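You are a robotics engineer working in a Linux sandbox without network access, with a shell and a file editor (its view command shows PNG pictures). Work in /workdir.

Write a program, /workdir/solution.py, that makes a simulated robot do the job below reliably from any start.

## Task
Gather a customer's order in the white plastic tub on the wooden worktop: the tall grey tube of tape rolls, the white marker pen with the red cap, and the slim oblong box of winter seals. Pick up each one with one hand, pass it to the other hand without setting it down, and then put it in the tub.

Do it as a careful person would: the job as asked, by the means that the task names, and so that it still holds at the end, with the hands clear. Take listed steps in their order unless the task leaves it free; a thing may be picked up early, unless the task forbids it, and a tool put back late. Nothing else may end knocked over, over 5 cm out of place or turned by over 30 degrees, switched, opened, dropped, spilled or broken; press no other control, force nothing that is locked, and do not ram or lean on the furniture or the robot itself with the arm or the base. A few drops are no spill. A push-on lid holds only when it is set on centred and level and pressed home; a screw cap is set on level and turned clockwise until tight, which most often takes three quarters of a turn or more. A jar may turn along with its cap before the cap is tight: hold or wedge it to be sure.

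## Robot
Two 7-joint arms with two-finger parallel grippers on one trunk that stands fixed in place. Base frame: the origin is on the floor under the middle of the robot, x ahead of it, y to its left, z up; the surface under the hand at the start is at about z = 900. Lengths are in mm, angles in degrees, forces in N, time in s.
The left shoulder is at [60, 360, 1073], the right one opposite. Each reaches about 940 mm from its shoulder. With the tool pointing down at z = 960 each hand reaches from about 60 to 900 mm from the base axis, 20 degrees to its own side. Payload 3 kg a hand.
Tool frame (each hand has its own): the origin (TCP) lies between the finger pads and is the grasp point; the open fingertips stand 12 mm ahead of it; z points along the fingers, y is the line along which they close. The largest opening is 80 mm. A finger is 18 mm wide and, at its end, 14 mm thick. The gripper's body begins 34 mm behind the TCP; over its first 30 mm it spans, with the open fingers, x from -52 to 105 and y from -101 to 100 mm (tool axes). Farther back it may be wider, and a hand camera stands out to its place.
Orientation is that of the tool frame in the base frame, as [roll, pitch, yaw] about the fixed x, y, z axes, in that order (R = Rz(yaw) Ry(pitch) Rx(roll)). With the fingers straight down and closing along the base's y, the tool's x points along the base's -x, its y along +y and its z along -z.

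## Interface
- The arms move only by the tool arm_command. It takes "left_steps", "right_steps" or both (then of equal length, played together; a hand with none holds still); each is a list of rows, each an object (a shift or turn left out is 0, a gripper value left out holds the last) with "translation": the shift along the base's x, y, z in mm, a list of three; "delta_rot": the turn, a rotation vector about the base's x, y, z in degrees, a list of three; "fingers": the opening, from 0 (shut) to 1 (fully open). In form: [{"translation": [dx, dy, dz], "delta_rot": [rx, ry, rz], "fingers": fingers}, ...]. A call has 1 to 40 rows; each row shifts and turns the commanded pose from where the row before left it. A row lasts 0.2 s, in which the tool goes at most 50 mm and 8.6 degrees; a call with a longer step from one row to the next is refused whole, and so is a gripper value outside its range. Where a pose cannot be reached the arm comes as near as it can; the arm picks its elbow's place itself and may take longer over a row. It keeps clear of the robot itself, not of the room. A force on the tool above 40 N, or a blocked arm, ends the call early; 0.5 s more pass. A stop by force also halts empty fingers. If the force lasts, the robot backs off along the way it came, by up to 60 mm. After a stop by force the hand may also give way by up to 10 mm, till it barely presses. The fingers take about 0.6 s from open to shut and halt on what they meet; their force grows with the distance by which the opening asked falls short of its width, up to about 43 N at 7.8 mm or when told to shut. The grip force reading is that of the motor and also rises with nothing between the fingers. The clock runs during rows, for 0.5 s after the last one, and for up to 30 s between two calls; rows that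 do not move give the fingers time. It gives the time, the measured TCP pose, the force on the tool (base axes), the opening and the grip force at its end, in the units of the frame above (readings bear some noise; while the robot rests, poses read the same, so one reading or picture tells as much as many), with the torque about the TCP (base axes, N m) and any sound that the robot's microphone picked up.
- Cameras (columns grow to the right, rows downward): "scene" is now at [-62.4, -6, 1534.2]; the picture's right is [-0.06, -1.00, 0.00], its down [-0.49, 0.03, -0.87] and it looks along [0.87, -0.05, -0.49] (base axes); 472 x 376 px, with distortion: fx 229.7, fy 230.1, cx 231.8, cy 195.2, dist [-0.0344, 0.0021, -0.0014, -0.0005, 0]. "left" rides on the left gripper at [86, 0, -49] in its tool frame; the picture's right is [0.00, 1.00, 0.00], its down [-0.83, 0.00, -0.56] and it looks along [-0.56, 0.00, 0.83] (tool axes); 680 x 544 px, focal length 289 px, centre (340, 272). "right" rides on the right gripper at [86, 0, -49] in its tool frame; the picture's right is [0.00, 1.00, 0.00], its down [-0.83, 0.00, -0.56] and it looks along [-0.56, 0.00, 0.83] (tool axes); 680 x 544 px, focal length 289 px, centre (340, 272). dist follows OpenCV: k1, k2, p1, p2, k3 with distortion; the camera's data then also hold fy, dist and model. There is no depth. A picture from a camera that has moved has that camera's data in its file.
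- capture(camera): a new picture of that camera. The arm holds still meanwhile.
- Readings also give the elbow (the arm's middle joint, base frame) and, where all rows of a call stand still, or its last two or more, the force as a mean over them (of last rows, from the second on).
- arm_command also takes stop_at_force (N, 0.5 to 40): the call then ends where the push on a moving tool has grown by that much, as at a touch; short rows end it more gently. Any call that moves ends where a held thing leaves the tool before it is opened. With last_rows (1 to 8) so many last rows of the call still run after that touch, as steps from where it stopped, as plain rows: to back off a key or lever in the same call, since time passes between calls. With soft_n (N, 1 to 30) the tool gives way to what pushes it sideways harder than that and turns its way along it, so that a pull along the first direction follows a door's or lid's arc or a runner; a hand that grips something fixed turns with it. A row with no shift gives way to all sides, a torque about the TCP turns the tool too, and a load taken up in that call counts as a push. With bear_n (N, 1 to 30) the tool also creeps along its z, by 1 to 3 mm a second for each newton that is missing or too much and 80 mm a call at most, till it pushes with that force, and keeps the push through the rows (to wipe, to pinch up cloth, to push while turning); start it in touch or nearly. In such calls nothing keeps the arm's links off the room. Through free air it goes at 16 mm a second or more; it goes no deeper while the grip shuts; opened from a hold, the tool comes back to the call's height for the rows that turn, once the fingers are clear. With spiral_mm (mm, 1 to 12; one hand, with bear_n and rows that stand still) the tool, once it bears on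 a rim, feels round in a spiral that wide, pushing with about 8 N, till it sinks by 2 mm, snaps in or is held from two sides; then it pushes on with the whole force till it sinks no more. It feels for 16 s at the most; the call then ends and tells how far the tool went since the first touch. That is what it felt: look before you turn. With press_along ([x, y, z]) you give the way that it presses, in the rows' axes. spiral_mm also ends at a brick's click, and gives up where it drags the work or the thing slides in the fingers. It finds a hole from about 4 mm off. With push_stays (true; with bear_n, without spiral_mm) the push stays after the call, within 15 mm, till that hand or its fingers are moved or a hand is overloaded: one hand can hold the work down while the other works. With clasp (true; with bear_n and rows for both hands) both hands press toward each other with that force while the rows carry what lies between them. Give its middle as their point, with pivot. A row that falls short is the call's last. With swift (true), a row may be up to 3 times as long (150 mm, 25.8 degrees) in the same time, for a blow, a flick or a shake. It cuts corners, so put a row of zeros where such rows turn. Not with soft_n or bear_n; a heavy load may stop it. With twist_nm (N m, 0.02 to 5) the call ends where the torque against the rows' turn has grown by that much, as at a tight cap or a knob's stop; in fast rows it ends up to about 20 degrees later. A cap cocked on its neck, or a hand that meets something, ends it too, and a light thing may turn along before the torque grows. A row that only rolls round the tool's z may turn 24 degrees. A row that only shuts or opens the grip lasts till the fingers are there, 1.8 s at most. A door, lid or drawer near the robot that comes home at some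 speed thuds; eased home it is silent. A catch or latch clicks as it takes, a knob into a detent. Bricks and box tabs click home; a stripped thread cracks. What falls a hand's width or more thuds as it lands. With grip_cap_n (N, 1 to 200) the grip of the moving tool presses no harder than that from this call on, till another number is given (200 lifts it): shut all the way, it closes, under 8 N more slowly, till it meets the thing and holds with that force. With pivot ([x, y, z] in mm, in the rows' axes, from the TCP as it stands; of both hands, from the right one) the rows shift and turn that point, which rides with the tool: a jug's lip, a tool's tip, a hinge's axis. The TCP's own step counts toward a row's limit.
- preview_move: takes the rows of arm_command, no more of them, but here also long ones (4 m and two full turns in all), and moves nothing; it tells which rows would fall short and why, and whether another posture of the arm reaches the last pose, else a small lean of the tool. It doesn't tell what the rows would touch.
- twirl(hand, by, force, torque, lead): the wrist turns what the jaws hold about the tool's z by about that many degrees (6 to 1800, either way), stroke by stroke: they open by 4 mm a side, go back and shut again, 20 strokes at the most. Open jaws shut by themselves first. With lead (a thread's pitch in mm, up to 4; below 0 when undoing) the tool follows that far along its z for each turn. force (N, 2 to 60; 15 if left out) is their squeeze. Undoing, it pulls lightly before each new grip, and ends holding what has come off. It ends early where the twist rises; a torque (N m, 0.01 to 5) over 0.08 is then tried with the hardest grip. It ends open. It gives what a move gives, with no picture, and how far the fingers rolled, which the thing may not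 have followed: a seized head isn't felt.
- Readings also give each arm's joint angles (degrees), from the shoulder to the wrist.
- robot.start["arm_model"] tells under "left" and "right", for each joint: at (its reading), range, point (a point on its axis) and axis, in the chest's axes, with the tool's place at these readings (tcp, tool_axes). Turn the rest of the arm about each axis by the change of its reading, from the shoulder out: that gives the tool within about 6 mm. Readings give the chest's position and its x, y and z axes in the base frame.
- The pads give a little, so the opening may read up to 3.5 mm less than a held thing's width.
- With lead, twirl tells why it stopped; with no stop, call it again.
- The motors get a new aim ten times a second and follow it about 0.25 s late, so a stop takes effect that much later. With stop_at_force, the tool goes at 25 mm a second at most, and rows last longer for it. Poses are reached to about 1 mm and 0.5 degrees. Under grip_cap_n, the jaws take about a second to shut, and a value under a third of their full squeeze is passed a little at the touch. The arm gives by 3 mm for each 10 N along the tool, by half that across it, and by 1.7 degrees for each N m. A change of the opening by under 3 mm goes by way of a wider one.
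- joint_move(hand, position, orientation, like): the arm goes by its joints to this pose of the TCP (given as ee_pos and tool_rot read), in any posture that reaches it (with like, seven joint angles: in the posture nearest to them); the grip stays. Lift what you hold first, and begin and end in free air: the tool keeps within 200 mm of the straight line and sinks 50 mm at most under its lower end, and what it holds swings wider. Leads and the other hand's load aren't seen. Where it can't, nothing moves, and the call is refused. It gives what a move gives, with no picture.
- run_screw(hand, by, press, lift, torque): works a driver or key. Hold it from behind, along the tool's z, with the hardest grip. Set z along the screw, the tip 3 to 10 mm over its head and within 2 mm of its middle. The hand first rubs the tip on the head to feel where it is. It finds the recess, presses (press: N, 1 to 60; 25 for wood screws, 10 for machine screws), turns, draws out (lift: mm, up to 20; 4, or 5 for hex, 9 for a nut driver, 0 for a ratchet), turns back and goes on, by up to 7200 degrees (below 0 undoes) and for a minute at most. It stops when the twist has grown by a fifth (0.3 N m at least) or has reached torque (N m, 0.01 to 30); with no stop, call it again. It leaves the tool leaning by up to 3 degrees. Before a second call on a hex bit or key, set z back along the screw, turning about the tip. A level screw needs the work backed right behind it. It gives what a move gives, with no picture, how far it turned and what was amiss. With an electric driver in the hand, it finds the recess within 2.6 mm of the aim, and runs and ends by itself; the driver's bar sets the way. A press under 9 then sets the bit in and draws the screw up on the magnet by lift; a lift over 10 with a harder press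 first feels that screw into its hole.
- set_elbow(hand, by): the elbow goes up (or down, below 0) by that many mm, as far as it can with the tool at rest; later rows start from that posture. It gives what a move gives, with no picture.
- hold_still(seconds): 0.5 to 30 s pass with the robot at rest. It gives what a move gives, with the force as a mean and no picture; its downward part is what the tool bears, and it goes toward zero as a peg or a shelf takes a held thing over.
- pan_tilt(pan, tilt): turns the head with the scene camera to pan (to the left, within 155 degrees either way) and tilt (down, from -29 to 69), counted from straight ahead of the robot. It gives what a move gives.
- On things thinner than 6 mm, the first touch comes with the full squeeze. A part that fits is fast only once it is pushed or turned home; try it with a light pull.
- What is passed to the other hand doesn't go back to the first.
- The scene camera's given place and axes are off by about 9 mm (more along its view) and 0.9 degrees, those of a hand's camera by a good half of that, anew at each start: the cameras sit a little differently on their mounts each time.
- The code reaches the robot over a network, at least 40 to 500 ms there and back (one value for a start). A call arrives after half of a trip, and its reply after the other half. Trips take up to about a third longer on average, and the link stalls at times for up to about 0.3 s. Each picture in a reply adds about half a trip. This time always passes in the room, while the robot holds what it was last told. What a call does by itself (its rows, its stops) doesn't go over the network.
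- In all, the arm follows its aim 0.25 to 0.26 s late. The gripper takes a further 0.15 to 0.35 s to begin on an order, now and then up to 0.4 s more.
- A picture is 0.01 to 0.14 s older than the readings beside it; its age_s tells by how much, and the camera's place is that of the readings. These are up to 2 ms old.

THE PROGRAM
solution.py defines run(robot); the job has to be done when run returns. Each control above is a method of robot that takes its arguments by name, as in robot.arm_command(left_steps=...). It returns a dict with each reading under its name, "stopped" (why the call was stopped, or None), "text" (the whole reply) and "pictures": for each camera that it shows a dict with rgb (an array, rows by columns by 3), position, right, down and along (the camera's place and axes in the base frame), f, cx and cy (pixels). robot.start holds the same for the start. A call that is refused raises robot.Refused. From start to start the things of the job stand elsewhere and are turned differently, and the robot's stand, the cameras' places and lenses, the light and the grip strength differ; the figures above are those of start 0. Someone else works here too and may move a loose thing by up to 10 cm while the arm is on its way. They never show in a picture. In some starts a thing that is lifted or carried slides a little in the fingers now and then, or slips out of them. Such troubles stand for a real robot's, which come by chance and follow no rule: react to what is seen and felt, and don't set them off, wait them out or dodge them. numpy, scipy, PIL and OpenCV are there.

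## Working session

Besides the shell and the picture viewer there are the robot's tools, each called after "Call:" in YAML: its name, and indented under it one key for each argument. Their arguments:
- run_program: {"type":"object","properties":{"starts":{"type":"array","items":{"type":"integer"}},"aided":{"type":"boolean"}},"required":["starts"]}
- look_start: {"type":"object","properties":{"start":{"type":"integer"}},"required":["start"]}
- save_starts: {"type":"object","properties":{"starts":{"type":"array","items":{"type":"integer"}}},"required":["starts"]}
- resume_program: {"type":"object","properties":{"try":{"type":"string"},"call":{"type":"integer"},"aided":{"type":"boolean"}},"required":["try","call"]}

Start 0 reads:
time: 0.0
left_ee_pos: [579.4, 221.5, 1251.1]
left_tool_rot: [180.0, 0.0, -180.0]
left_ft_force: [0.2, 0.5, 0.1]
left_moment: [0.01, 0.03, -0.01]
left_finger_gap: 80.2
left_grip_force: 0.0
left_joint angles: [9.4, -3.7, 5.3, 96.3, 0.4, 87.3, 14.6]
left_elbow: [118.2, 340.4, 1394.2]
right_ee_pos: [514.0, -339.9, 1247.6]
right_tool_rot: [-180.0, 0.0, -180.0]
right_ft_force: [0.3, 1.3, 0.2]
right_moment: [0.0, 0.0, -0.01]
right_finger_gap: 80.0
right_grip_force: 0.0
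right_joint angles: [2.7, -18.6, -0.1, 112.5, 0.0, 86.0, 2.6]
right_elbow: [38.9, -363.8, 1399.0]
chest position: [0.0, -0.1, 1072.9]
chest axes: [[1.0, 0.0, 0.0], [0.0, 1.0, 0.0], [0.0, 0.0, 1.0]]
head pan, tilt: [-3.4, 29.5]
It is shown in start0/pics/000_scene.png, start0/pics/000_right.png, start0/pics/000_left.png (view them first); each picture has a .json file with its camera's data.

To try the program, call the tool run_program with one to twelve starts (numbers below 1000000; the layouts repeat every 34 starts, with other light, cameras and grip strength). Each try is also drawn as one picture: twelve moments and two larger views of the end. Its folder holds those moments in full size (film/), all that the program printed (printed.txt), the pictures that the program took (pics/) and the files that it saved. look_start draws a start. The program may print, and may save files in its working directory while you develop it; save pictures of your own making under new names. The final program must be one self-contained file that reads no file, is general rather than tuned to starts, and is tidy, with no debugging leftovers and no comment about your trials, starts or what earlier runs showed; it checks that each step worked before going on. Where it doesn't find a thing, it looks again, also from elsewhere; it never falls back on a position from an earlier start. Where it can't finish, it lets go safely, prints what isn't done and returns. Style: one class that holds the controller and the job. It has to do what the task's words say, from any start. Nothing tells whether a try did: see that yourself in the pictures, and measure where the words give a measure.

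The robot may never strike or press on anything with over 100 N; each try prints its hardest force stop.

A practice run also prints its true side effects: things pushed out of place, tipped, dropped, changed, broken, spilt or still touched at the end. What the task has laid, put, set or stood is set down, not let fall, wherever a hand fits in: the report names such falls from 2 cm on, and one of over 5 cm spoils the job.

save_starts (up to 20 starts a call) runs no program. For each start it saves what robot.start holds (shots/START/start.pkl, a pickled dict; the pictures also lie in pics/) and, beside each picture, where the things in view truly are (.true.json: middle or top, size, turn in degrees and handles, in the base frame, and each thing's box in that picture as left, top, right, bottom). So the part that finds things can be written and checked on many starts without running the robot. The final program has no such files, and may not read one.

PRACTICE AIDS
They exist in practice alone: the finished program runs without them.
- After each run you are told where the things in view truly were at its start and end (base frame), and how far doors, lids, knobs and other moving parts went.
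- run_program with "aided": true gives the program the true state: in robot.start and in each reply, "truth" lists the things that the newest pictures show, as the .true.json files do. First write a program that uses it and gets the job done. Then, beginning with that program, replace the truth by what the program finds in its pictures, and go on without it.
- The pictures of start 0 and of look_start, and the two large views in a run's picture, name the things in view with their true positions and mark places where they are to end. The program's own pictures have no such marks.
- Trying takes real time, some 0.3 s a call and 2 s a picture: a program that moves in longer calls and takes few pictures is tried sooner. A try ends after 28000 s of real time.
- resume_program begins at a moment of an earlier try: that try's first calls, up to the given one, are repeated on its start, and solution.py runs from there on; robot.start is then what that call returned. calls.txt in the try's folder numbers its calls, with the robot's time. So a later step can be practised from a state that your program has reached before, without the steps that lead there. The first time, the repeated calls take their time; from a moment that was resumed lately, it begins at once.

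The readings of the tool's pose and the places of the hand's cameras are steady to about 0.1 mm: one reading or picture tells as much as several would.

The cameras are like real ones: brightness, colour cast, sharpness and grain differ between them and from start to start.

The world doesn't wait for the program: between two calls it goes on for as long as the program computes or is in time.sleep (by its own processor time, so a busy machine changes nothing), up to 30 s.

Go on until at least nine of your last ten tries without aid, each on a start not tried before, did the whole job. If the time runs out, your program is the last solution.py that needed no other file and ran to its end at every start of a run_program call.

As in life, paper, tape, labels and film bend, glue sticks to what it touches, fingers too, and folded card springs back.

```bash
cd /workdir; ls -laR . | head -50; cat start0/pics/*.json; nproc; free -g; python3 -V; pip list 2>/dev/null
```

```text
.:
total 16
drwxr-xr-x  4 agent agent 4096 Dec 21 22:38 .
drwxr-xr-x 22 root  root  4096 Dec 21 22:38 ..
drwxr-xr-x  2 agent agent 4096 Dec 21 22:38 pics
drwxr-xr-x  3 agent agent 4096 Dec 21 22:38 start0

./pics:
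total 8
drwxr-xr-x 2 agent agent 4096 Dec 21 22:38 .
drwxr-xr-x 4 agent agent 4096 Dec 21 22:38 ..

./start0:
total 12
drwxr-xr-x 3 agent agent 4096 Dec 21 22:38 .
drwxr-xr-x 4 agent agent 4096 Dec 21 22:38 ..
drwxr-xr-x 2 agent agent 4096 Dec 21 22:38 pics

./start0/pics:
total 1060
drwxr-xr-x 2 agent agent   4096 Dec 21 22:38 .
drwxr-xr-x 3 agent agent   4096 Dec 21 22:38 ..
-rw-r--r-- 1 agent agent    194 Jan  1  1970 000_left.json
-rw-r--r-- 1 agent agent 397499 Jan  1  1970 000_left.png
-rw-r--r-- 1 agent agent    196 Jan  1  1970 000_right.json
-rw-r--r-- 1 agent agent 436376 Jan  1  1970 000_right.png
-rw-r--r-- 1 agent agent    276 Jan  1  1970 000_scene.json
-rw-r--r-- 1 agent agent 221957 Jan  1  1970 000_scene.png
{"position": [493.8, 221.6, 1300.3], "right": [0.0007, 1.0, -0.0014], "down": [0.8265, 0.0002, 0.5629], "along": [0.5629, -0.0015, -0.8265], "f": 288.8, "cx": 340.0, "cy": 272.0, "age_s": 0.039}{"position": [427.5, -339.5, 1296.4], "right": [-0.0004, 1.0, -0.0006], "down": [0.8265, 0.0006, 0.5629], "along": [0.5629, -0.0002, -0.8265], "f": 288.8, "cx": 340.0, "cy": 272.0, "age_s": 0.022}{"position": [-62.4, -6.0, 1534.2], "right": [-0.0594, -0.9982, 0.0], "down": [-0.4908, 0.0292, -0.8708], "along": [0.8692, -0.0517, -0.4917], "f": 229.7, "cx": 231.8, "cy": 195.2, "fy": 230.1, "dist": [-0.0344, 0.0021, -0.0014, -0.0005, 0], "model": "radial", "age_s": 0.044}2
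               total        used        free      shared  buff/cache   available
Mem:               3           0           3           0           0           3
Swap:              0           0           0
Python 3.13.15
```

View /workdir/start0/pics/000_scene.png

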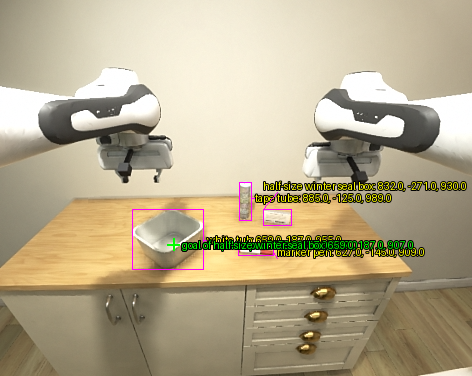

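View /workdir/start0/pics/000_left.png

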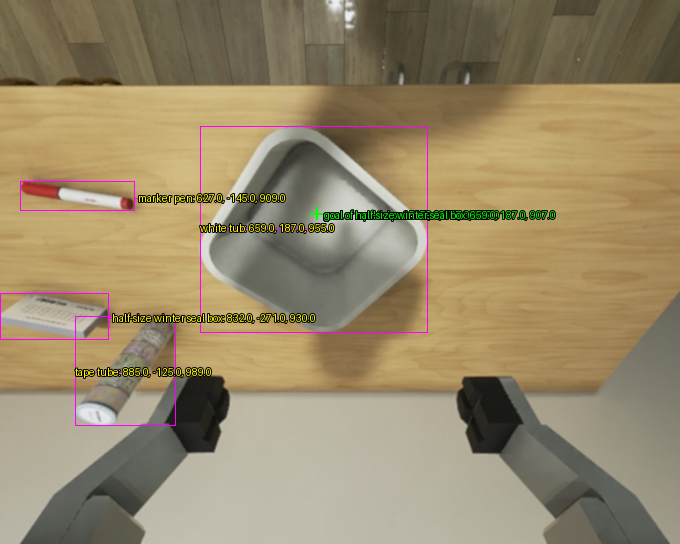

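View /workdir/start0/pics/000_right.png

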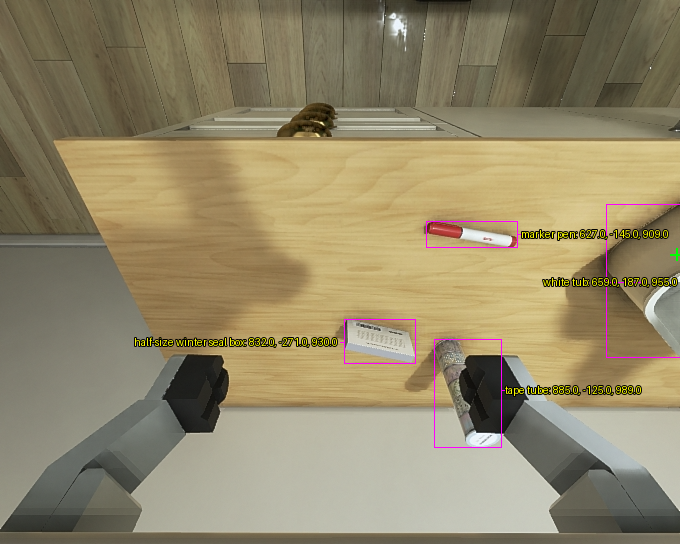

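Call:
save_starts:
  starts: [0,1,2,3,4,5,6,7,8,9,10,11,12,13,14,15,16,17,18,19]

```text
shots/0: start.pkl, pics/000_scene.true.json, pics/000_right.true.json, pics/000_left.true.json
shots/1: start.pkl, pics/000_scene.true.json, pics/000_right.true.json, pics/000_left.true.json
shots/2: start.pkl, pics/000_scene.true.json, pics/000_right.true.json, pics/000_left.true.json
shots/3: start.pkl, pics/000_scene.true.json, pics/000_right.true.json, pics/000_left.true.json
shots/4: start.pkl, pics/000_scene.true.json, pics/000_right.true.json, pics/000_left.true.json
shots/5: start.pkl, pics/000_scene.true.json, pics/000_right.true.json, pics/000_left.true.json
shots/6: start.pkl, pics/000_scene.true.json, pics/000_right.true.json, pics/000_left.true.json
shots/7: start.pkl, pics/000_scene.true.json, pics/000_right.true.json, pics/000_left.true.json
shots/8: start.pkl, pics/000_scene.true.json, pics/000_right.true.json, pics/000_left.true.json
shots/9: start.pkl, pics/000_scene.true.json, pics/000_right.true.json, pics/000_left.true.json
shots/10: start.pkl, pics/000_scene.true.json, pics/000_right.true.json, pics/000_left.true.json
shots/11: start.pkl, pics/000_scene.true.json, pics/000_right.true.json, pics/000_left.true.json
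shots/12: start.pkl, pics/000_scene.true.json, pics/000_right.true.json, pics/000_left.true.json
shots/13: start.pkl, pics/000_scene.true.json, pics/000_right.true.json, pics/000_left.true.json
shots/14: start.pkl, pics/000_scene.true.json, pics/000_right.true.json, pics/000_left.true.json
shots/15: start.pkl, pics/000_scene.true.json, pics/000_right.true.json, pics/000_left.true.json
shots/16: start.pkl, pics/000_scene.true.json, pics/000_right.true.json, pics/000_left.true.json
shots/17: start.pkl, pics/000_scene.true.json, pics/000_right.true.json, pics/000_left.true.json
shots/18: start.pkl, pics/000_scene.true.json, pics/000_right.true.json, pics/000_left.true.json
shots/19: start.pkl, pics/000_scene.true.json, pics/000_right.true.json, pics/000_left.true.json
```

Call:
save_starts:
  starts: [20,21,22,23,24,25,26,27,28,29,30,31,32,33]

```text
shots/20: start.pkl, pics/000_scene.true.json, pics/000_right.true.json, pics/000_left.true.json
shots/21: start.pkl, pics/000_scene.true.json, pics/000_right.true.json, pics/000_left.true.json
shots/22: start.pkl, pics/000_scene.true.json, pics/000_right.true.json, pics/000_left.true.json
shots/23: start.pkl, pics/000_scene.true.json, pics/000_right.true.json, pics/000_left.true.json
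shots/24: start.pkl, pics/000_scene.true.json, pics/000_right.true.json, pics/000_left.true.json
shots/25: start.pkl, pics/000_scene.true.json, pics/000_right.true.json, pics/000_left.true.json
shots/26: start.pkl, pics/000_scene.true.json, pics/000_right.true.json, pics/000_left.true.json
shots/27: start.pkl, pics/000_scene.true.json, pics/000_right.true.json, pics/000_left.true.json
shots/28: start.pkl, pics/000_scene.true.json, pics/000_right.true.json, pics/000_left.true.json
shots/29: start.pkl, pics/000_scene.true.json, pics/000_right.true.json, pics/000_left.true.json
shots/30: start.pkl, pics/000_scene.true.json, pics/000_right.true.json, pics/000_left.true.json
shots/31: start.pkl, pics/000_scene.true.json, pics/000_right.true.json, pics/000_left.true.json
shots/32: start.pkl, pics/000_scene.true.json, pics/000_right.true.json, pics/000_left.true.json
shots/33: start.pkl, pics/000_scene.true.json, pics/000_right.true.json, pics/000_left.true.json
```

```bash
cd /workdir; ls shots/0 shots/0/pics; cat shots/0/pics/000_scene.true.json; echo; python3 -c "
import pickle,numpy as np
np.set_printoptions(suppress=True,precision=4)
s=pickle.load(open('shots/0/start.pkl','rb'))
for k,v in s.items():
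    if k=='pictures':
        for c,p in v.items():
            print(c,{kk:(vv if kk!='rgb' else vv.shape) for kk,vv in p.items()})
    else: print(k,':',v)
"; python3 -c "
import cv2,scipy,numpy;print(cv2.__version__,scipy.__version__,numpy.__version__)
import importlib
for m in ['matplotlib','sklearn','torch','skimage','mujoco','numba']:
    try: importlib.import_module(m); print(m,'yes')
    except Exception as e: print(m,'no')
"; which gcc g++
```

```text
shots/0:
pics
start.pkl

shots/0/pics:
000_left.json
000_left.png
000_left.true.json
000_right.json
000_right.png
000_right.true.json
000_scene.json
000_scene.png
000_scene.true.json
{"time_s": 0.0, "things": [{"name": "tape tube", "centre": [885.0, -125.0, 989.0], "size": [52.0, 52.0, 178.0], "yaw": -17.0, "tilt": 0, "foot_top_z": [900.0, 1078.0], "box": [239, 182, 251, 220]}, {"name": "white tub", "centre": [659.0, 187.0, 955.0], "size": [200.0, 200.0, 110.0], "yaw": -40.0, "tilt": 0, "foot_top_z": [900.0, 1010.0], "box": [132, 209, 203, 269]}, {"name": "marker pen", "centre": [627.0, -145.0, 909.0], "size": [135.0, 20.0, 18.0], "yaw": -100.0, "tilt": 0, "foot_top_z": [900.0, 918.0], "box": [238, 248, 273, 255]}, {"name": "half-size winter seal box", "centre": [832.0, -271.0, 930.0], "size": [125.0, 18.0, 60.0], "yaw": 74.0, "tilt": 0, "foot_top_z": [900.0, 960.0], "box": [263, 209, 291, 225]}]}
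stopped : None
text : time: 0.0
left_ee_pos: [579.4, 221.5, 1251.1]
left_tool_rot: [180.0, 0.0, -180.0]
left_ft_force: [0.2, 0.5, 0.1]
left_moment: [0.01, 0.03, -0.01]
left_finger_gap: 80.2
left_grip_force: 0.0
left_joint angles: [9.4, -3.7, 5.3, 96.3, 0.4, 87.3, 14.6]
left_elbow: [118.2, 340.4, 1394.2]
right_ee_pos: [514.0, -339.9, 1247.6]
right_tool_rot: [-180.0, 0.0, -180.0]
right_ft_force: [0.3, 1.3, 0.2]
right_moment: [0.0, 0.0, -0.01]
right_finger_gap: 80.0
right_grip_force: 0.0
right_joint angles: [2.7, -18.6, -0.1, 112.5, 0.0, 86.0, 2.6]
right_elbow: [38.9, -363.8, 1399.0]
chest position: [0.0, -0.1, 1072.9]
chest axes: [[1.0, 0.0, 0.0], [0.0, 1.0, 0.0], [0.0, 0.0, 1.0]]
head pan, tilt: [-3.4, 29.5]
time : 0.0
left_ee_pos : [579.4, 221.5, 1251.1]
left_tool_rot : [180.0, 0.0, -180.0]
left_ft_force : [0.2, 0.5, 0.1]
left_moment : [0.01, 0.03, -0.01]
left_finger_gap : 80.2
left_grip_force : 0.0
left_joint angles : [9.4, -3.7, 5.3, 96.3, 0.4, 87.3, 14.6]
left_elbow : [118.2, 340.4, 1394.2]
right_ee_pos : [514.0, -339.9, 1247.6]
right_tool_rot : [-180.0, 0.0, -180.0]
right_ft_force : [0.3, 1.3, 0.2]
right_moment : [0.0, 0.0, -0.01]
right_finger_gap : 80.0
right_grip_force : 0.0
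right_joint angles : [2.7, -18.6, -0.1, 112.5, 0.0, 86.0, 2.6]
right_elbow : [38.9, -363.8, 1399.0]
chest position : [0.0, -0.1, 1072.9]
chest axes : [[1.0, 0.0, 0.0], [0.0, 1.0, 0.0], [0.0, 0.0, 1.0]]
head pan, tilt : [-3.4, 29.5]
scene {'position': array([ -62.4,   -6. , 1534.2]), 'right': array([-0.0594, -0.9982,  0.    ]), 'down': array([-0.4908,  0.0292, -0.8708]), 'along': array([ 0.8692, -0.0517, -0.4917]), 'f': 229.7, 'cx': 231.8, 'cy': 195.2, 'fy': 230.1, 'dist': array([-0.0344,  0.0021, -0.0014, -0.0005,  0.    ]), 'model': 'radial', 'age_s': 0.044, 'rgb': (376, 472, 3)}
right {'position': array([ 427.5, -339.5, 1296.4]), 'right': array([-0.0004,  1.    , -0.0006]), 'down': array([0.8265, 0.0006, 0.5629]), 'along': array([ 0.5629, -0.0002, -0.8265]), 'f': 288.8, 'cx': 340.0, 'cy': 272.0, 'age_s': 0.022, 'rgb': (544, 680, 3)}
left {'position': array([ 493.8,  221.6, 1300.3]), 'right': array([ 0.0007,  1.    , -0.0014]), 'down': array([0.8265, 0.0002, 0.5629]), 'along': array([ 0.5629, -0.0015, -0.8265]), 'f': 288.8, 'cx': 340.0, 'cy': 272.0, 'age_s': 0.039, 'rgb': (544, 680, 3)}
arm_model : {'left': {'at': [9.35, -3.67, 5.33, 96.32, 0.39, 87.32, 14.61], 'range': [[-164.0, 164.0], [-99.0, 99.0], [-164.0, 164.0], [6.0, 174.0], [-164.0, 164.0], [-33.0, 179.0], [-209.0, 119.0]], 'point': [[60.0, 360.0, 0.0], [60.0, 360.0, 0.0], [40.0, 363.3, 315.4], [119.7, 342.4, 320.6], [494.4, 243.9, 385.2], [494.4, 243.9, 385.2], [579.5, 221.6, 278.2]], 'axis': [[0.0, 0.0, -1.0], [0.1625, 0.9867, 0.0], [0.0632, -0.0104, -0.9979], [0.2533, 0.9674, 0.0059], [-0.9664, 0.2527, 0.0464], [0.253, 0.9675, -0.0008], [-0.0001, 0.0008, 1.0]], 'slides': [False, False, False, False, False, False, False], 'tcp': [579.5, 221.5, 178.2], 'tool_axes': [[-1.0, 0.0008, -0.0001], [0.0008, 1.0, -0.0008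], [0.0001, -0.0008, -1.0]]}, 'right': {'at': [2.68, -18.58, -0.13, 112.54, -0.05, 86.03, 2.56], 'range': [[-164.0, 164.0], [-99.0, 99.0], [-164.0, 164.0], [6.0, 174.0], [-164.0, 164.0], [-33.0, 179.0], [-209.0, 119.0]], 'point': [[60.0, -360.0, 0.0], [60.0, -360.0, 0.0], [-40.6, -364.7, 299.5], [37.6, -361.2, 325.8], [426.0, -344.0, 381.6], [426.0, -344.0, 381.6], [513.9, -340.0, 274.6]], 'axis': [[0.0, 0.0, 1.0], [-0.0468, 0.9989, 0.0], [-0.3182, -0.0149, 0.9479], [-0.0446, 0.999, 0.0008], [0.9966, 0.0445, -0.0691], [-0.0446, 0.999, -0.0001], [0.0001, 0.0, -1.0]], 'slides': [False, False, False, False, False, False, False], 'tcp': [513.9, -340.0, 174.6], 'tool_axes': [[-1.0, 0.0, -0.0001], [0.0, 1.0, 0.0], [0.0001, 0.0, -1.0]]}}
4.12.0 1.16.1 2.3.5
matplotlib no
sklearn no
torch no
skimage no
mujoco yes
numba nowhich: no gcc in (/usr/local/sbin:/usr/local/bin:/usr/sbin:/usr/bin:/sbin:/bin)
which: no g++ in (/usr/local/sbin:/usr/local/bin:/usr/sbin:/usr/bin:/sbin:/bin)
```

```bash
cd /workdir; cat > tools_list.py <<'E'
import pickle,json,numpy as np
for i in range(34):
    s=pickle.load(open(f'shots/{i}/start.pkl','rb'))
    th={}
    for c in ['scene','left','right']:
        for t in json.load(open(f'shots/{i}/pics/000_{c}.true.json'))['things']:
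            th[t['name']]=t
    print(i,'L',s['left_ee_pos'],'R',s['right_ee_pos'],s['chest position'],s['head pan, tilt'])
    for n,t in sorted(th.items()):
        print('    ',n,t['centre'],t['size'],t['yaw'],t['tilt'],t['foot_top_z'],{k:v for k,v in t.items() if k not in('name','centre','size','yaw','tilt','foot_top_z','box')})
E
python3 tools_list.py
python3 -c "
import pickle,cv2,numpy as np
for k in range(3):
    ims=[]
    for i in range(k*12,k*12+12):
        if i<34:
            s=pickle.load(open(f'shots/{i}/start.pkl','rb'))
            im=s['pictures']['scene']['rgb'][:,:,::-1].copy()
            im=cv2.resize(im,(472,376))
            cv2.putText(im,str(i),(5,25),0,1,(0,0,255),2)
        else: im=np.zeros((376,472,3),np.uint8)
        ims.append(im)
    cv2.imwrite(f'pics/m{k}.png',np.vstack([np.hstack(ims[r*4:r*4+4]) for r in range(3)]))
"
```

```text
0 L [579.4, 221.5, 1251.1] R [514.0, -339.9, 1247.6] [0.0, -0.1, 1072.9] [-3.4, 29.5]
     half-size winter seal box [832.0, -271.0, 930.0] [125.0, 18.0, 60.0] 74.0 0 [900.0, 960.0] {}
     marker pen [627.0, -145.0, 909.0] [135.0, 20.0, 18.0] -100.0 0 [900.0, 918.0] {}
     tape tube [885.0, -125.0, 989.0] [52.0, 52.0, 178.0] -17.0 0 [900.0, 1078.0] {}
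     white tub [659.0, 187.0, 955.0] [200.0, 200.0, 110.0] -40.0 0 [900.0, 1010.0] {}
1 L [548.1, 128.3, 1262.4] R [565.8, -276.2, 1244.8] [0.1, 0.0, 1073.0] [1.2, 37.4]
     half-size winter seal box [848.0, -225.0, 930.0] [125.0, 18.0, 60.0] 21.0 0 [900.0, 960.0] {}
     marker pen [667.0, -61.0, 909.0] [135.0, 20.0, 18.0] 20.0 0 [900.0, 918.0] {}
     tape tube [633.0, -265.0, 989.0] [52.0, 52.0, 178.0] -105.0 0 [900.0, 1078.0] {}
     white tub [812.0, 179.0, 955.0] [200.0, 200.0, 110.0] 82.0 0 [900.0, 1010.0] {}
2 L [552.2, 215.5, 1308.8] R [456.7, -247.2, 1257.1] [0.1, -0.1, 1073.0] [-2.0, 33.8]
     half-size winter seal box [910.0, -239.0, 930.0] [125.0, 18.0, 60.0] 99.0 0 [900.0, 960.0] {}
     marker pen [608.0, -82.0, 909.0] [135.0, 20.0, 18.0] 42.0 0 [900.0, 918.0] {}
     tape tube [620.0, -217.0, 989.0] [52.0, 52.0, 178.0] 9.0 0 [900.0, 1078.0] {}
     white tub [773.0, 175.0, 955.0] [200.0, 200.0, 110.0] 83.0 0 [900.0, 1010.0] {}
3 L [523.3, 256.4, 1328.9] R [606.6, -295.8, 1243.3] [-0.0, 0.1, 1073.0] [11.3, 35.2]
     half-size winter seal box [885.0, -193.0, 930.0] [125.0, 18.0, 60.0] 150.0 0 [900.0, 960.0] {}
     marker pen [536.0, -32.0, 909.0] [135.0, 20.0, 18.0] 70.0 0 [900.0, 918.0] {}
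     tape tube [723.0, -86.0, 989.0] [52.0, 52.0, 178.0] -39.0 0 [900.0, 1078.0] {}
     white tub [787.0, 317.0, 955.0] [200.0, 200.0, 110.0] 38.0 0 [900.0, 1010.0] {}
4 L [538.2, 227.3, 1290.7] R [542.9, -185.0, 1255.7] [0.0, -0.0, 1073.1] [-0.7, 27.7]
     half-size winter seal box [887.0, -31.0, 930.0] [125.0, 18.0, 60.0] -171.0 0 [900.0, 960.0] {}
     marker pen [599.0, 97.0, 909.0] [135.0, 20.0, 18.0] -73.0 0 [900.0, 918.0] {}
     tape tube [605.0, -163.0, 989.0] [52.0, 52.0, 178.0] 143.0 0 [900.0, 1078.0] {}
     white tub [797.0, 258.0, 955.0] [200.0, 200.0, 110.0] 70.0 0 [900.0, 1010.0] {}
5 L [597.1, 139.2, 1229.9] R [486.6, -341.7, 1288.8] [-0.1, 0.1, 1073.0] [7.3, 28.0]
     half-size winter seal box [754.0, -215.0, 930.0] [125.0, 18.0, 60.0] 110.0 0 [900.0, 960.0] {}
     marker pen [790.0, -88.0, 909.0] [135.0, 20.0, 18.0] -7.0 0 [900.0, 918.0] {}
     tape tube [556.0, -169.0, 989.0] [52.0, 52.0, 178.0] 142.0 0 [900.0, 1078.0] {}
     white tub [740.0, 109.0, 955.0] [200.0, 200.0, 110.0] -55.0 0 [900.0, 1010.0] {}
6 L [454.3, 170.1, 1327.7] R [565.4, -251.2, 1221.5] [-0.1, -0.0, 1073.0] [-0.7, 29.2]
     half-size winter seal box [866.0, -223.0, 930.0] [125.0, 18.0, 60.0] 121.0 0 [900.0, 960.0] {}
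     marker pen [603.0, -33.0, 909.0] [135.0, 20.0, 18.0] 166.0 0 [900.0, 918.0] {}
     tape tube [902.0, -109.0, 989.0] [52.0, 52.0, 178.0] -125.0 0 [900.0, 1078.0] {}
     white tub [899.0, 215.0, 955.0] [200.0, 200.0, 110.0] 13.0 0 [900.0, 1010.0] {}
7 L [593.8, 159.7, 1229.7] R [634.2, -249.9, 1255.3] [-0.1, 0.2, 1072.9] [10.1, 30.3]
     half-size winter seal box [866.0, -152.0, 930.0] [125.0, 18.0, 60.0] -77.0 0 [900.0, 960.0] {}
     marker pen [578.0, -107.0, 909.0] [135.0, 20.0, 18.0] -117.0 0 [900.0, 918.0] {}
     tape tube [640.0, -226.0, 989.0] [52.0, 52.0, 178.0] 33.0 0 [900.0, 1078.0] {}
     white tub [741.0, 371.0, 955.0] [200.0, 200.0, 110.0] 173.0 0 [900.0, 1010.0] {}
8 L [575.7, 136.4, 1290.9] R [526.1, -303.3, 1298.2] [0.2, -0.0, 1073.2] [-8.4, 41.8]
     half-size winter seal box [702.0, -106.0, 930.0] [125.0, 18.0, 60.0] 54.0 0 [900.0, 960.0] {}
     marker pen [667.0, 40.0, 909.0] [135.0, 20.0, 18.0] 72.0 0 [900.0, 918.0] {}
     tape tube [685.0, -364.0, 989.0] [52.0, 52.0, 178.0] 148.0 0 [900.0, 1078.0] {}
     white tub [888.0, 131.0, 955.0] [200.0, 200.0, 110.0] -122.0 0 [900.0, 1010.0] {}
9 L [469.7, 121.5, 1287.1] R [580.2, -302.5, 1266.8] [0.1, 0.1, 1073.1] [-1.2, 31.1]
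     half-size winter seal box [955.0, -331.0, 930.0] [125.0, 18.0, 60.0] -166.0 0 [900.0, 960.0] {}
     marker pen [515.0, 141.0, 909.0] [135.0, 20.0, 18.0] 83.0 0 [900.0, 918.0] {}
     tape tube [741.0, -341.0, 989.0] [52.0, 52.0, 178.0] -73.0 0 [900.0, 1078.0] {}
     white tub [859.0, 271.0, 955.0] [200.0, 200.0, 110.0] -109.0 0 [900.0, 1010.0] {}
10 L [594.4, 128.8, 1246.6] R [495.0, -385.3, 1257.6] [-0.0, -0.1, 1073.0] [1.3, 37.4]
     half-size winter seal box [736.0, -383.0, 930.0] [125.0, 18.0, 60.0] -150.0 0 [900.0, 960.0] {}
     marker pen [549.0, -90.0, 909.0] [135.0, 20.0, 18.0] 112.0 0 [900.0, 918.0] {}
     tape tube [532.0, -288.0, 989.0] [52.0, 52.0, 178.0] 56.0 0 [900.0, 1078.0] {}
     white tub [721.0, 180.0, 955.0] [200.0, 200.0, 110.0] 102.0 0 [900.0, 1010.0] {}
11 L [601.0, 180.2, 1266.0] R [457.1, -261.6, 1260.8] [-0.0, -0.0, 1073.2] [13.7, 41.6]
     half-size winter seal box [909.0, -315.0, 930.0] [125.0, 18.0, 60.0] -80.0 0 [900.0, 960.0] {}
     marker pen [568.0, -231.0, 909.0] [135.0, 20.0, 18.0] 179.0 0 [900.0, 918.0] {}
     tape tube [798.0, -70.0, 989.0] [52.0, 52.0, 178.0] -20.0 0 [900.0, 1078.0] {}
     white tub [837.0, 302.0, 955.0] [200.0, 200.0, 110.0] -40.0 0 [900.0, 1010.0] {}
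12 L [463.5, 143.7, 1328.4] R [523.7, -335.2, 1222.4] [-0.0, 0.0, 1073.1] [-0.8, 42.2]
     half-size winter seal box [769.0, -205.0, 930.0] [125.0, 18.0, 60.0] 48.0 0 [900.0, 960.0] {}
     marker pen [580.0, 47.0, 909.0] [135.0, 20.0, 18.0] -32.0 0 [900.0, 918.0] {}
     tape tube [633.0, -239.0, 989.0] [52.0, 52.0, 178.0] -21.0 0 [900.0, 1078.0] {}
     white tub [832.0, 128.0, 955.0] [200.0, 200.0, 110.0] 154.0 0 [900.0, 1010.0] {}
13 L [501.5, 206.6, 1231.2] R [537.4, -283.6, 1279.8] [0.0, 0.0, 1073.1] [-8.9, 41.6]
     half-size winter seal box [900.0, -210.0, 930.0] [125.0, 18.0, 60.0] -63.0 0 [900.0, 960.0] {}
     marker pen [585.0, -136.0, 909.0] [135.0, 20.0, 18.0] 57.0 0 [900.0, 918.0] {}
     tape tube [834.0, -21.0, 989.0] [52.0, 52.0, 178.0] 61.0 0 [900.0, 1078.0] {}
     white tub [639.0, 176.0, 955.0] [200.0, 200.0, 110.0] 11.0 0 [900.0, 1010.0] {}
14 L [474.1, 103.0, 1285.7] R [405.8, -318.8, 1263.6] [-0.0, 0.1, 1073.2] [-3.9, 33.7]
     half-size winter seal box [821.0, -370.0, 930.0] [125.0, 18.0, 60.0] 45.0 0 [900.0, 960.0] {}
     marker pen [625.0, -62.0, 909.0] [135.0, 20.0, 18.0] 180.0 0 [900.0, 918.0] {}
     tape tube [889.0, -200.0, 989.0] [52.0, 52.0, 178.0] -46.0 0 [900.0, 1078.0] {}
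     white tub [752.0, 98.0, 955.0] [200.0, 200.0, 110.0] -160.0 0 [900.0, 1010.0] {}
15 L [572.7, 87.8, 1272.8] R [554.7, -382.1, 1282.9] [-0.0, -0.0, 1073.0] [7.6, 42.4]
     half-size winter seal box [899.0, -392.0, 930.0] [125.0, 18.0, 60.0] 3.0 0 [900.0, 960.0] {}
     marker pen [602.0, -67.0, 909.0] [135.0, 20.0, 18.0] -92.0 0 [900.0, 918.0] {}
     tape tube [669.0, -267.0, 989.0] [52.0, 52.0, 178.0] 5.0 0 [900.0, 1078.0] {}
     white tub [818.0, 48.0, 955.0] [200.0, 200.0, 110.0] 18.0 0 [900.0, 1010.0] {}
16 L [492.3, 170.2, 1327.8] R [439.0, -206.8, 1314.2] [0.1, 0.1, 1073.2] [1.8, 30.7]
     half-size winter seal box [680.0, -145.0, 930.0] [125.0, 18.0, 60.0] -170.0 0 [900.0, 960.0] {}
     marker pen [692.0, 4.0, 909.0] [135.0, 20.0, 18.0] 168.0 0 [900.0, 918.0] {}
     tape tube [618.0, -293.0, 989.0] [52.0, 52.0, 178.0] 139.0 0 [900.0, 1078.0] {}
     white tub [607.0, 290.0, 955.0] [200.0, 200.0, 110.0] 70.0 0 [900.0, 1010.0] {}
17 L [503.6, 220.6, 1279.2] R [477.7, -247.0, 1252.0] [0.1, -0.2, 1072.8] [10.5, 39.4]
     half-size winter seal box [959.0, -218.0, 930.0] [125.0, 18.0, 60.0] -71.0 0 [900.0, 960.0] {}
     marker pen [745.0, -30.0, 909.0] [135.0, 20.0, 18.0] -114.0 0 [900.0, 918.0] {}
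     tape tube [628.0, -193.0, 989.0] [52.0, 52.0, 178.0] 99.0 0 [900.0, 1078.0] {}
     white tub [614.0, 329.0, 955.0] [200.0, 200.0, 110.0] -126.0 0 [900.0, 1010.0] {}
18 L [591.4, 323.7, 1307.9] R [503.7, -208.7, 1284.0] [-0.0, 0.1, 1072.9] [-2.6, 33.4]
     half-size winter seal box [757.0, 37.0, 930.0] [125.0, 18.0, 60.0] -2.0 0 [900.0, 960.0] {}
     marker pen [588.0, -68.0, 909.0] [135.0, 20.0, 18.0] 180.0 0 [900.0, 918.0] {}
     tape tube [759.0, -149.0, 989.0] [52.0, 52.0, 178.0] -6.0 0 [900.0, 1078.0] {}
     white tub [796.0, 272.0, 955.0] [200.0, 200.0, 110.0] 18.0 0 [900.0, 1010.0] {}
19 L [480.8, 237.2, 1305.5] R [557.2, -287.9, 1270.9] [-0.0, 0.1, 1073.1] [-6.0, 27.6]
     half-size winter seal box [946.0, -321.0, 930.0] [125.0, 18.0, 60.0] 135.0 0 [900.0, 960.0] {}
     marker pen [655.0, 225.0, 909.0] [135.0, 20.0, 18.0] -30.0 0 [900.0, 918.0] {}
     tape tube [891.0, -216.0, 989.0] [52.0, 52.0, 178.0] -127.0 0 [900.0, 1078.0] {}
     white tub [852.0, 258.0, 955.0] [200.0, 200.0, 110.0] 0.0 0 [900.0, 1010.0] {}
20 L [563.5, 100.5, 1268.1] R [493.0, -273.1, 1282.9] [0.0, 0.0, 1073.0] [0.7, 44.4]
     half-size winter seal box [607.0, -46.0, 930.0] [125.0, 18.0, 60.0] 126.0 0 [900.0, 960.0] {}
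     marker pen [616.0, -210.0, 909.0] [135.0, 20.0, 18.0] 179.0 0 [900.0, 918.0] {}
     tape tube [614.0, -380.0, 989.0] [52.0, 52.0, 178.0] 30.0 0 [900.0, 1078.0] {}
     white tub [691.0, 267.0, 955.0] [200.0, 200.0, 110.0] -128.0 0 [900.0, 1010.0] {}
21 L [466.5, 132.8, 1273.9] R [602.2, -327.1, 1286.3] [-0.3, 0.1, 1073.0] [-4.3, 41.4]
     half-size winter seal box [695.0, -146.0, 930.0] [125.0, 18.0, 60.0] -174.0 0 [900.0, 960.0] {}
     marker pen [555.0, -15.0, 909.0] [135.0, 20.0, 18.0] -135.0 0 [900.0, 918.0] {}
     tape tube [736.0, -73.0, 989.0] [52.0, 52.0, 178.0] -176.0 0 [900.0, 1078.0] {}
     white tub [774.0, 124.0, 955.0] [200.0, 200.0, 110.0] -43.0 0 [900.0, 1010.0] {}
22 L [464.8, 139.5, 1266.3] R [634.8, -233.7, 1261.9] [0.2, -0.1, 1072.9] [-0.6, 35.6]
     half-size winter seal box [703.0, -201.0, 930.0] [125.0, 18.0, 60.0] -76.0 0 [900.0, 960.0] {}
     marker pen [618.0, 121.0, 909.0] [135.0, 20.0, 18.0] -131.0 0 [900.0, 918.0] {}
     tape tube [543.0, -197.0, 989.0] [52.0, 52.0, 178.0] -50.0 0 [900.0, 1078.0] {}
     white tub [922.0, 229.0, 955.0] [200.0, 200.0, 110.0] 104.0 0 [900.0, 1010.0] {}
23 L [482.3, 51.0, 1316.6] R [480.0, -275.5, 1267.7] [0.1, -0.2, 1073.1] [-9.0, 35.2]
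     half-size winter seal box [804.0, -318.0, 930.0] [125.0, 18.0, 60.0] -38.0 0 [900.0, 960.0] {}
     marker pen [536.0, 141.0, 909.0] [135.0, 20.0, 18.0] 59.0 0 [900.0, 918.0] {}
     tape tube [588.0, -392.0, 989.0] [52.0, 52.0, 178.0] 136.0 0 [900.0, 1078.0] {}
     white tub [936.0, -58.0, 955.0] [200.0, 200.0, 110.0] 23.0 0 [900.0, 1010.0] {}
24 L [565.8, 192.3, 1326.8] R [548.8, -282.2, 1304.8] [0.1, 0.1, 1073.2] [-14.7, 29.1]
     half-size winter seal box [785.0, -332.0, 930.0] [125.0, 18.0, 60.0] -146.0 0 [900.0, 960.0] {}
     marker pen [524.0, 120.0, 909.0] [135.0, 20.0, 18.0] -71.0 0 [900.0, 918.0] {}
     tape tube [862.0, -178.0, 989.0] [52.0, 52.0, 178.0] 140.0 0 [900.0, 1078.0] {}
     white tub [818.0, 1.0, 955.0] [200.0, 200.0, 110.0] 171.0 0 [900.0, 1010.0] {}
25 L [456.4, 164.4, 1326.4] R [433.7, -217.8, 1323.4] [0.1, -0.0, 1072.9] [-0.1, 32.8]
     half-size winter seal box [662.0, -216.0, 930.0] [125.0, 18.0, 60.0] 78.0 0 [900.0, 960.0] {}
     marker pen [631.0, -6.0, 909.0] [135.0, 20.0, 18.0] 146.0 0 [900.0, 918.0] {}
     tape tube [581.0, -136.0, 989.0] [52.0, 52.0, 178.0] -175.0 0 [900.0, 1078.0] {}
     white tub [798.0, 331.0, 955.0] [200.0, 200.0, 110.0] 84.0 0 [900.0, 1010.0] {}
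26 L [570.5, 158.0, 1271.4] R [518.3, -211.3, 1330.2] [-0.0, -0.1, 1073.0] [-0.5, 29.7]
     half-size winter seal box [873.0, -34.0, 930.0] [125.0, 18.0, 60.0] 72.0 0 [900.0, 960.0] {}
     marker pen [557.0, -98.0, 909.0] [135.0, 20.0, 18.0] 67.0 0 [900.0, 918.0] {}
     tape tube [768.0, -303.0, 989.0] [52.0, 52.0, 178.0] -27.0 0 [900.0, 1078.0] {}
     white tub [749.0, 271.0, 955.0] [200.0, 200.0, 110.0] -26.0 0 [900.0, 1010.0] {}
27 L [479.9, 71.1, 1268.3] R [536.1, -440.0, 1266.5] [-0.1, -0.1, 1073.0] [-3.8, 31.5]
     half-size winter seal box [959.0, -318.0, 930.0] [125.0, 18.0, 60.0] 114.0 0 [900.0, 960.0] {}
     marker pen [566.0, -199.0, 909.0] [135.0, 20.0, 18.0] 48.0 0 [900.0, 918.0] {}
     tape tube [540.0, -332.0, 989.0] [52.0, 52.0, 178.0] 105.0 0 [900.0, 1078.0] {}
     white tub [793.0, 35.0, 955.0] [200.0, 200.0, 110.0] -103.0 0 [900.0, 1010.0] {}
28 L [585.0, 292.4, 1317.3] R [605.4, -251.8, 1278.9] [0.1, 0.1, 1072.9] [14.0, 41.4]
     half-size winter seal box [921.0, -225.0, 930.0] [125.0, 18.0, 60.0] 102.0 0 [900.0, 960.0] {}
     marker pen [599.0, 242.0, 909.0] [135.0, 20.0, 18.0] 79.0 0 [900.0, 918.0] {}
     tape tube [717.0, -5.0, 989.0] [52.0, 52.0, 178.0] -6.0 0 [900.0, 1078.0] {}
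     white tub [883.0, 223.0, 955.0] [200.0, 200.0, 110.0] -111.0 0 [900.0, 1010.0] {}
29 L [473.1, 108.0, 1323.3] R [542.3, -283.8, 1282.9] [0.1, -0.3, 1072.8] [-6.0, 28.3]
     half-size winter seal box [925.0, -333.0, 930.0] [125.0, 18.0, 60.0] -71.0 0 [900.0, 960.0] {}
     marker pen [550.0, -225.0, 909.0] [135.0, 20.0, 18.0] 100.0 0 [900.0, 918.0] {}
     tape tube [774.0, -60.0, 989.0] [52.0, 52.0, 178.0] 126.0 0 [900.0, 1078.0] {}
     white tub [909.0, 172.0, 955.0] [200.0, 200.0, 110.0] -83.0 0 [900.0, 1010.0] {}
30 L [477.9, 83.1, 1323.9] R [495.3, -350.7, 1223.0] [-0.2, -0.1, 1072.9] [-13.0, 43.1]
     half-size winter seal box [822.0, -327.0, 930.0] [125.0, 18.0, 60.0] 176.0 0 [900.0, 960.0] {}
     marker pen [542.0, 32.0, 909.0] [135.0, 20.0, 18.0] 43.0 0 [900.0, 918.0] {}
     tape tube [551.0, -311.0, 989.0] [52.0, 52.0, 178.0] 172.0 0 [900.0, 1078.0] {}
     white tub [838.0, 11.0, 955.0] [200.0, 200.0, 110.0] 178.0 0 [900.0, 1010.0] {}
31 L [624.6, 298.9, 1248.9] R [613.0, -329.8, 1276.4] [-0.1, -0.1, 1072.9] [8.7, 44.3]
     half-size winter seal box [807.0, -213.0, 930.0] [125.0, 18.0, 60.0] 59.0 0 [900.0, 960.0] {}
     marker pen [708.0, -30.0, 909.0] [135.0, 20.0, 18.0] 52.0 0 [900.0, 918.0] {}
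     tape tube [660.0, -164.0, 989.0] [52.0, 52.0, 178.0] -99.0 0 [900.0, 1078.0] {}
     white tub [652.0, 268.0, 955.0] [200.0, 200.0, 110.0] -180.0 0 [900.0, 1010.0] {}
32 L [484.4, 29.8, 1323.6] R [477.3, -328.6, 1291.9] [0.0, -0.0, 1073.1] [-1.7, 32.7]
     half-size winter seal box [734.0, -210.0, 930.0] [125.0, 18.0, 60.0] -77.0 0 [900.0, 960.0] {}
     marker pen [587.0, -279.0, 909.0] [135.0, 20.0, 18.0] -13.0 0 [900.0, 918.0] {}
     tape tube [774.0, -333.0, 989.0] [52.0, 52.0, 178.0] 29.0 0 [900.0, 1078.0] {}
     white tub [865.0, 22.0, 955.0] [200.0, 200.0, 110.0] 153.0 0 [900.0, 1010.0] {}
33 L [510.9, 220.6, 1243.7] R [473.9, -214.9, 1329.5] [-0.0, 0.2, 1073.0] [11.4, 27.8]
     half-size winter seal box [709.0, -158.0, 930.0] [125.0, 18.0, 60.0] -58.0 0 [900.0, 960.0] {}
     marker pen [574.0, 99.0, 909.0] [135.0, 20.0, 18.0] 99.0 0 [900.0, 918.0] {}
     tape tube [849.0, -349.0, 989.0] [52.0, 52.0, 178.0] -42.0 0 [900.0, 1078.0] {}
     white tub [790.0, 221.0, 955.0] [200.0, 200.0, 110.0] 116.0 0 [900.0, 1010.0] {}
```

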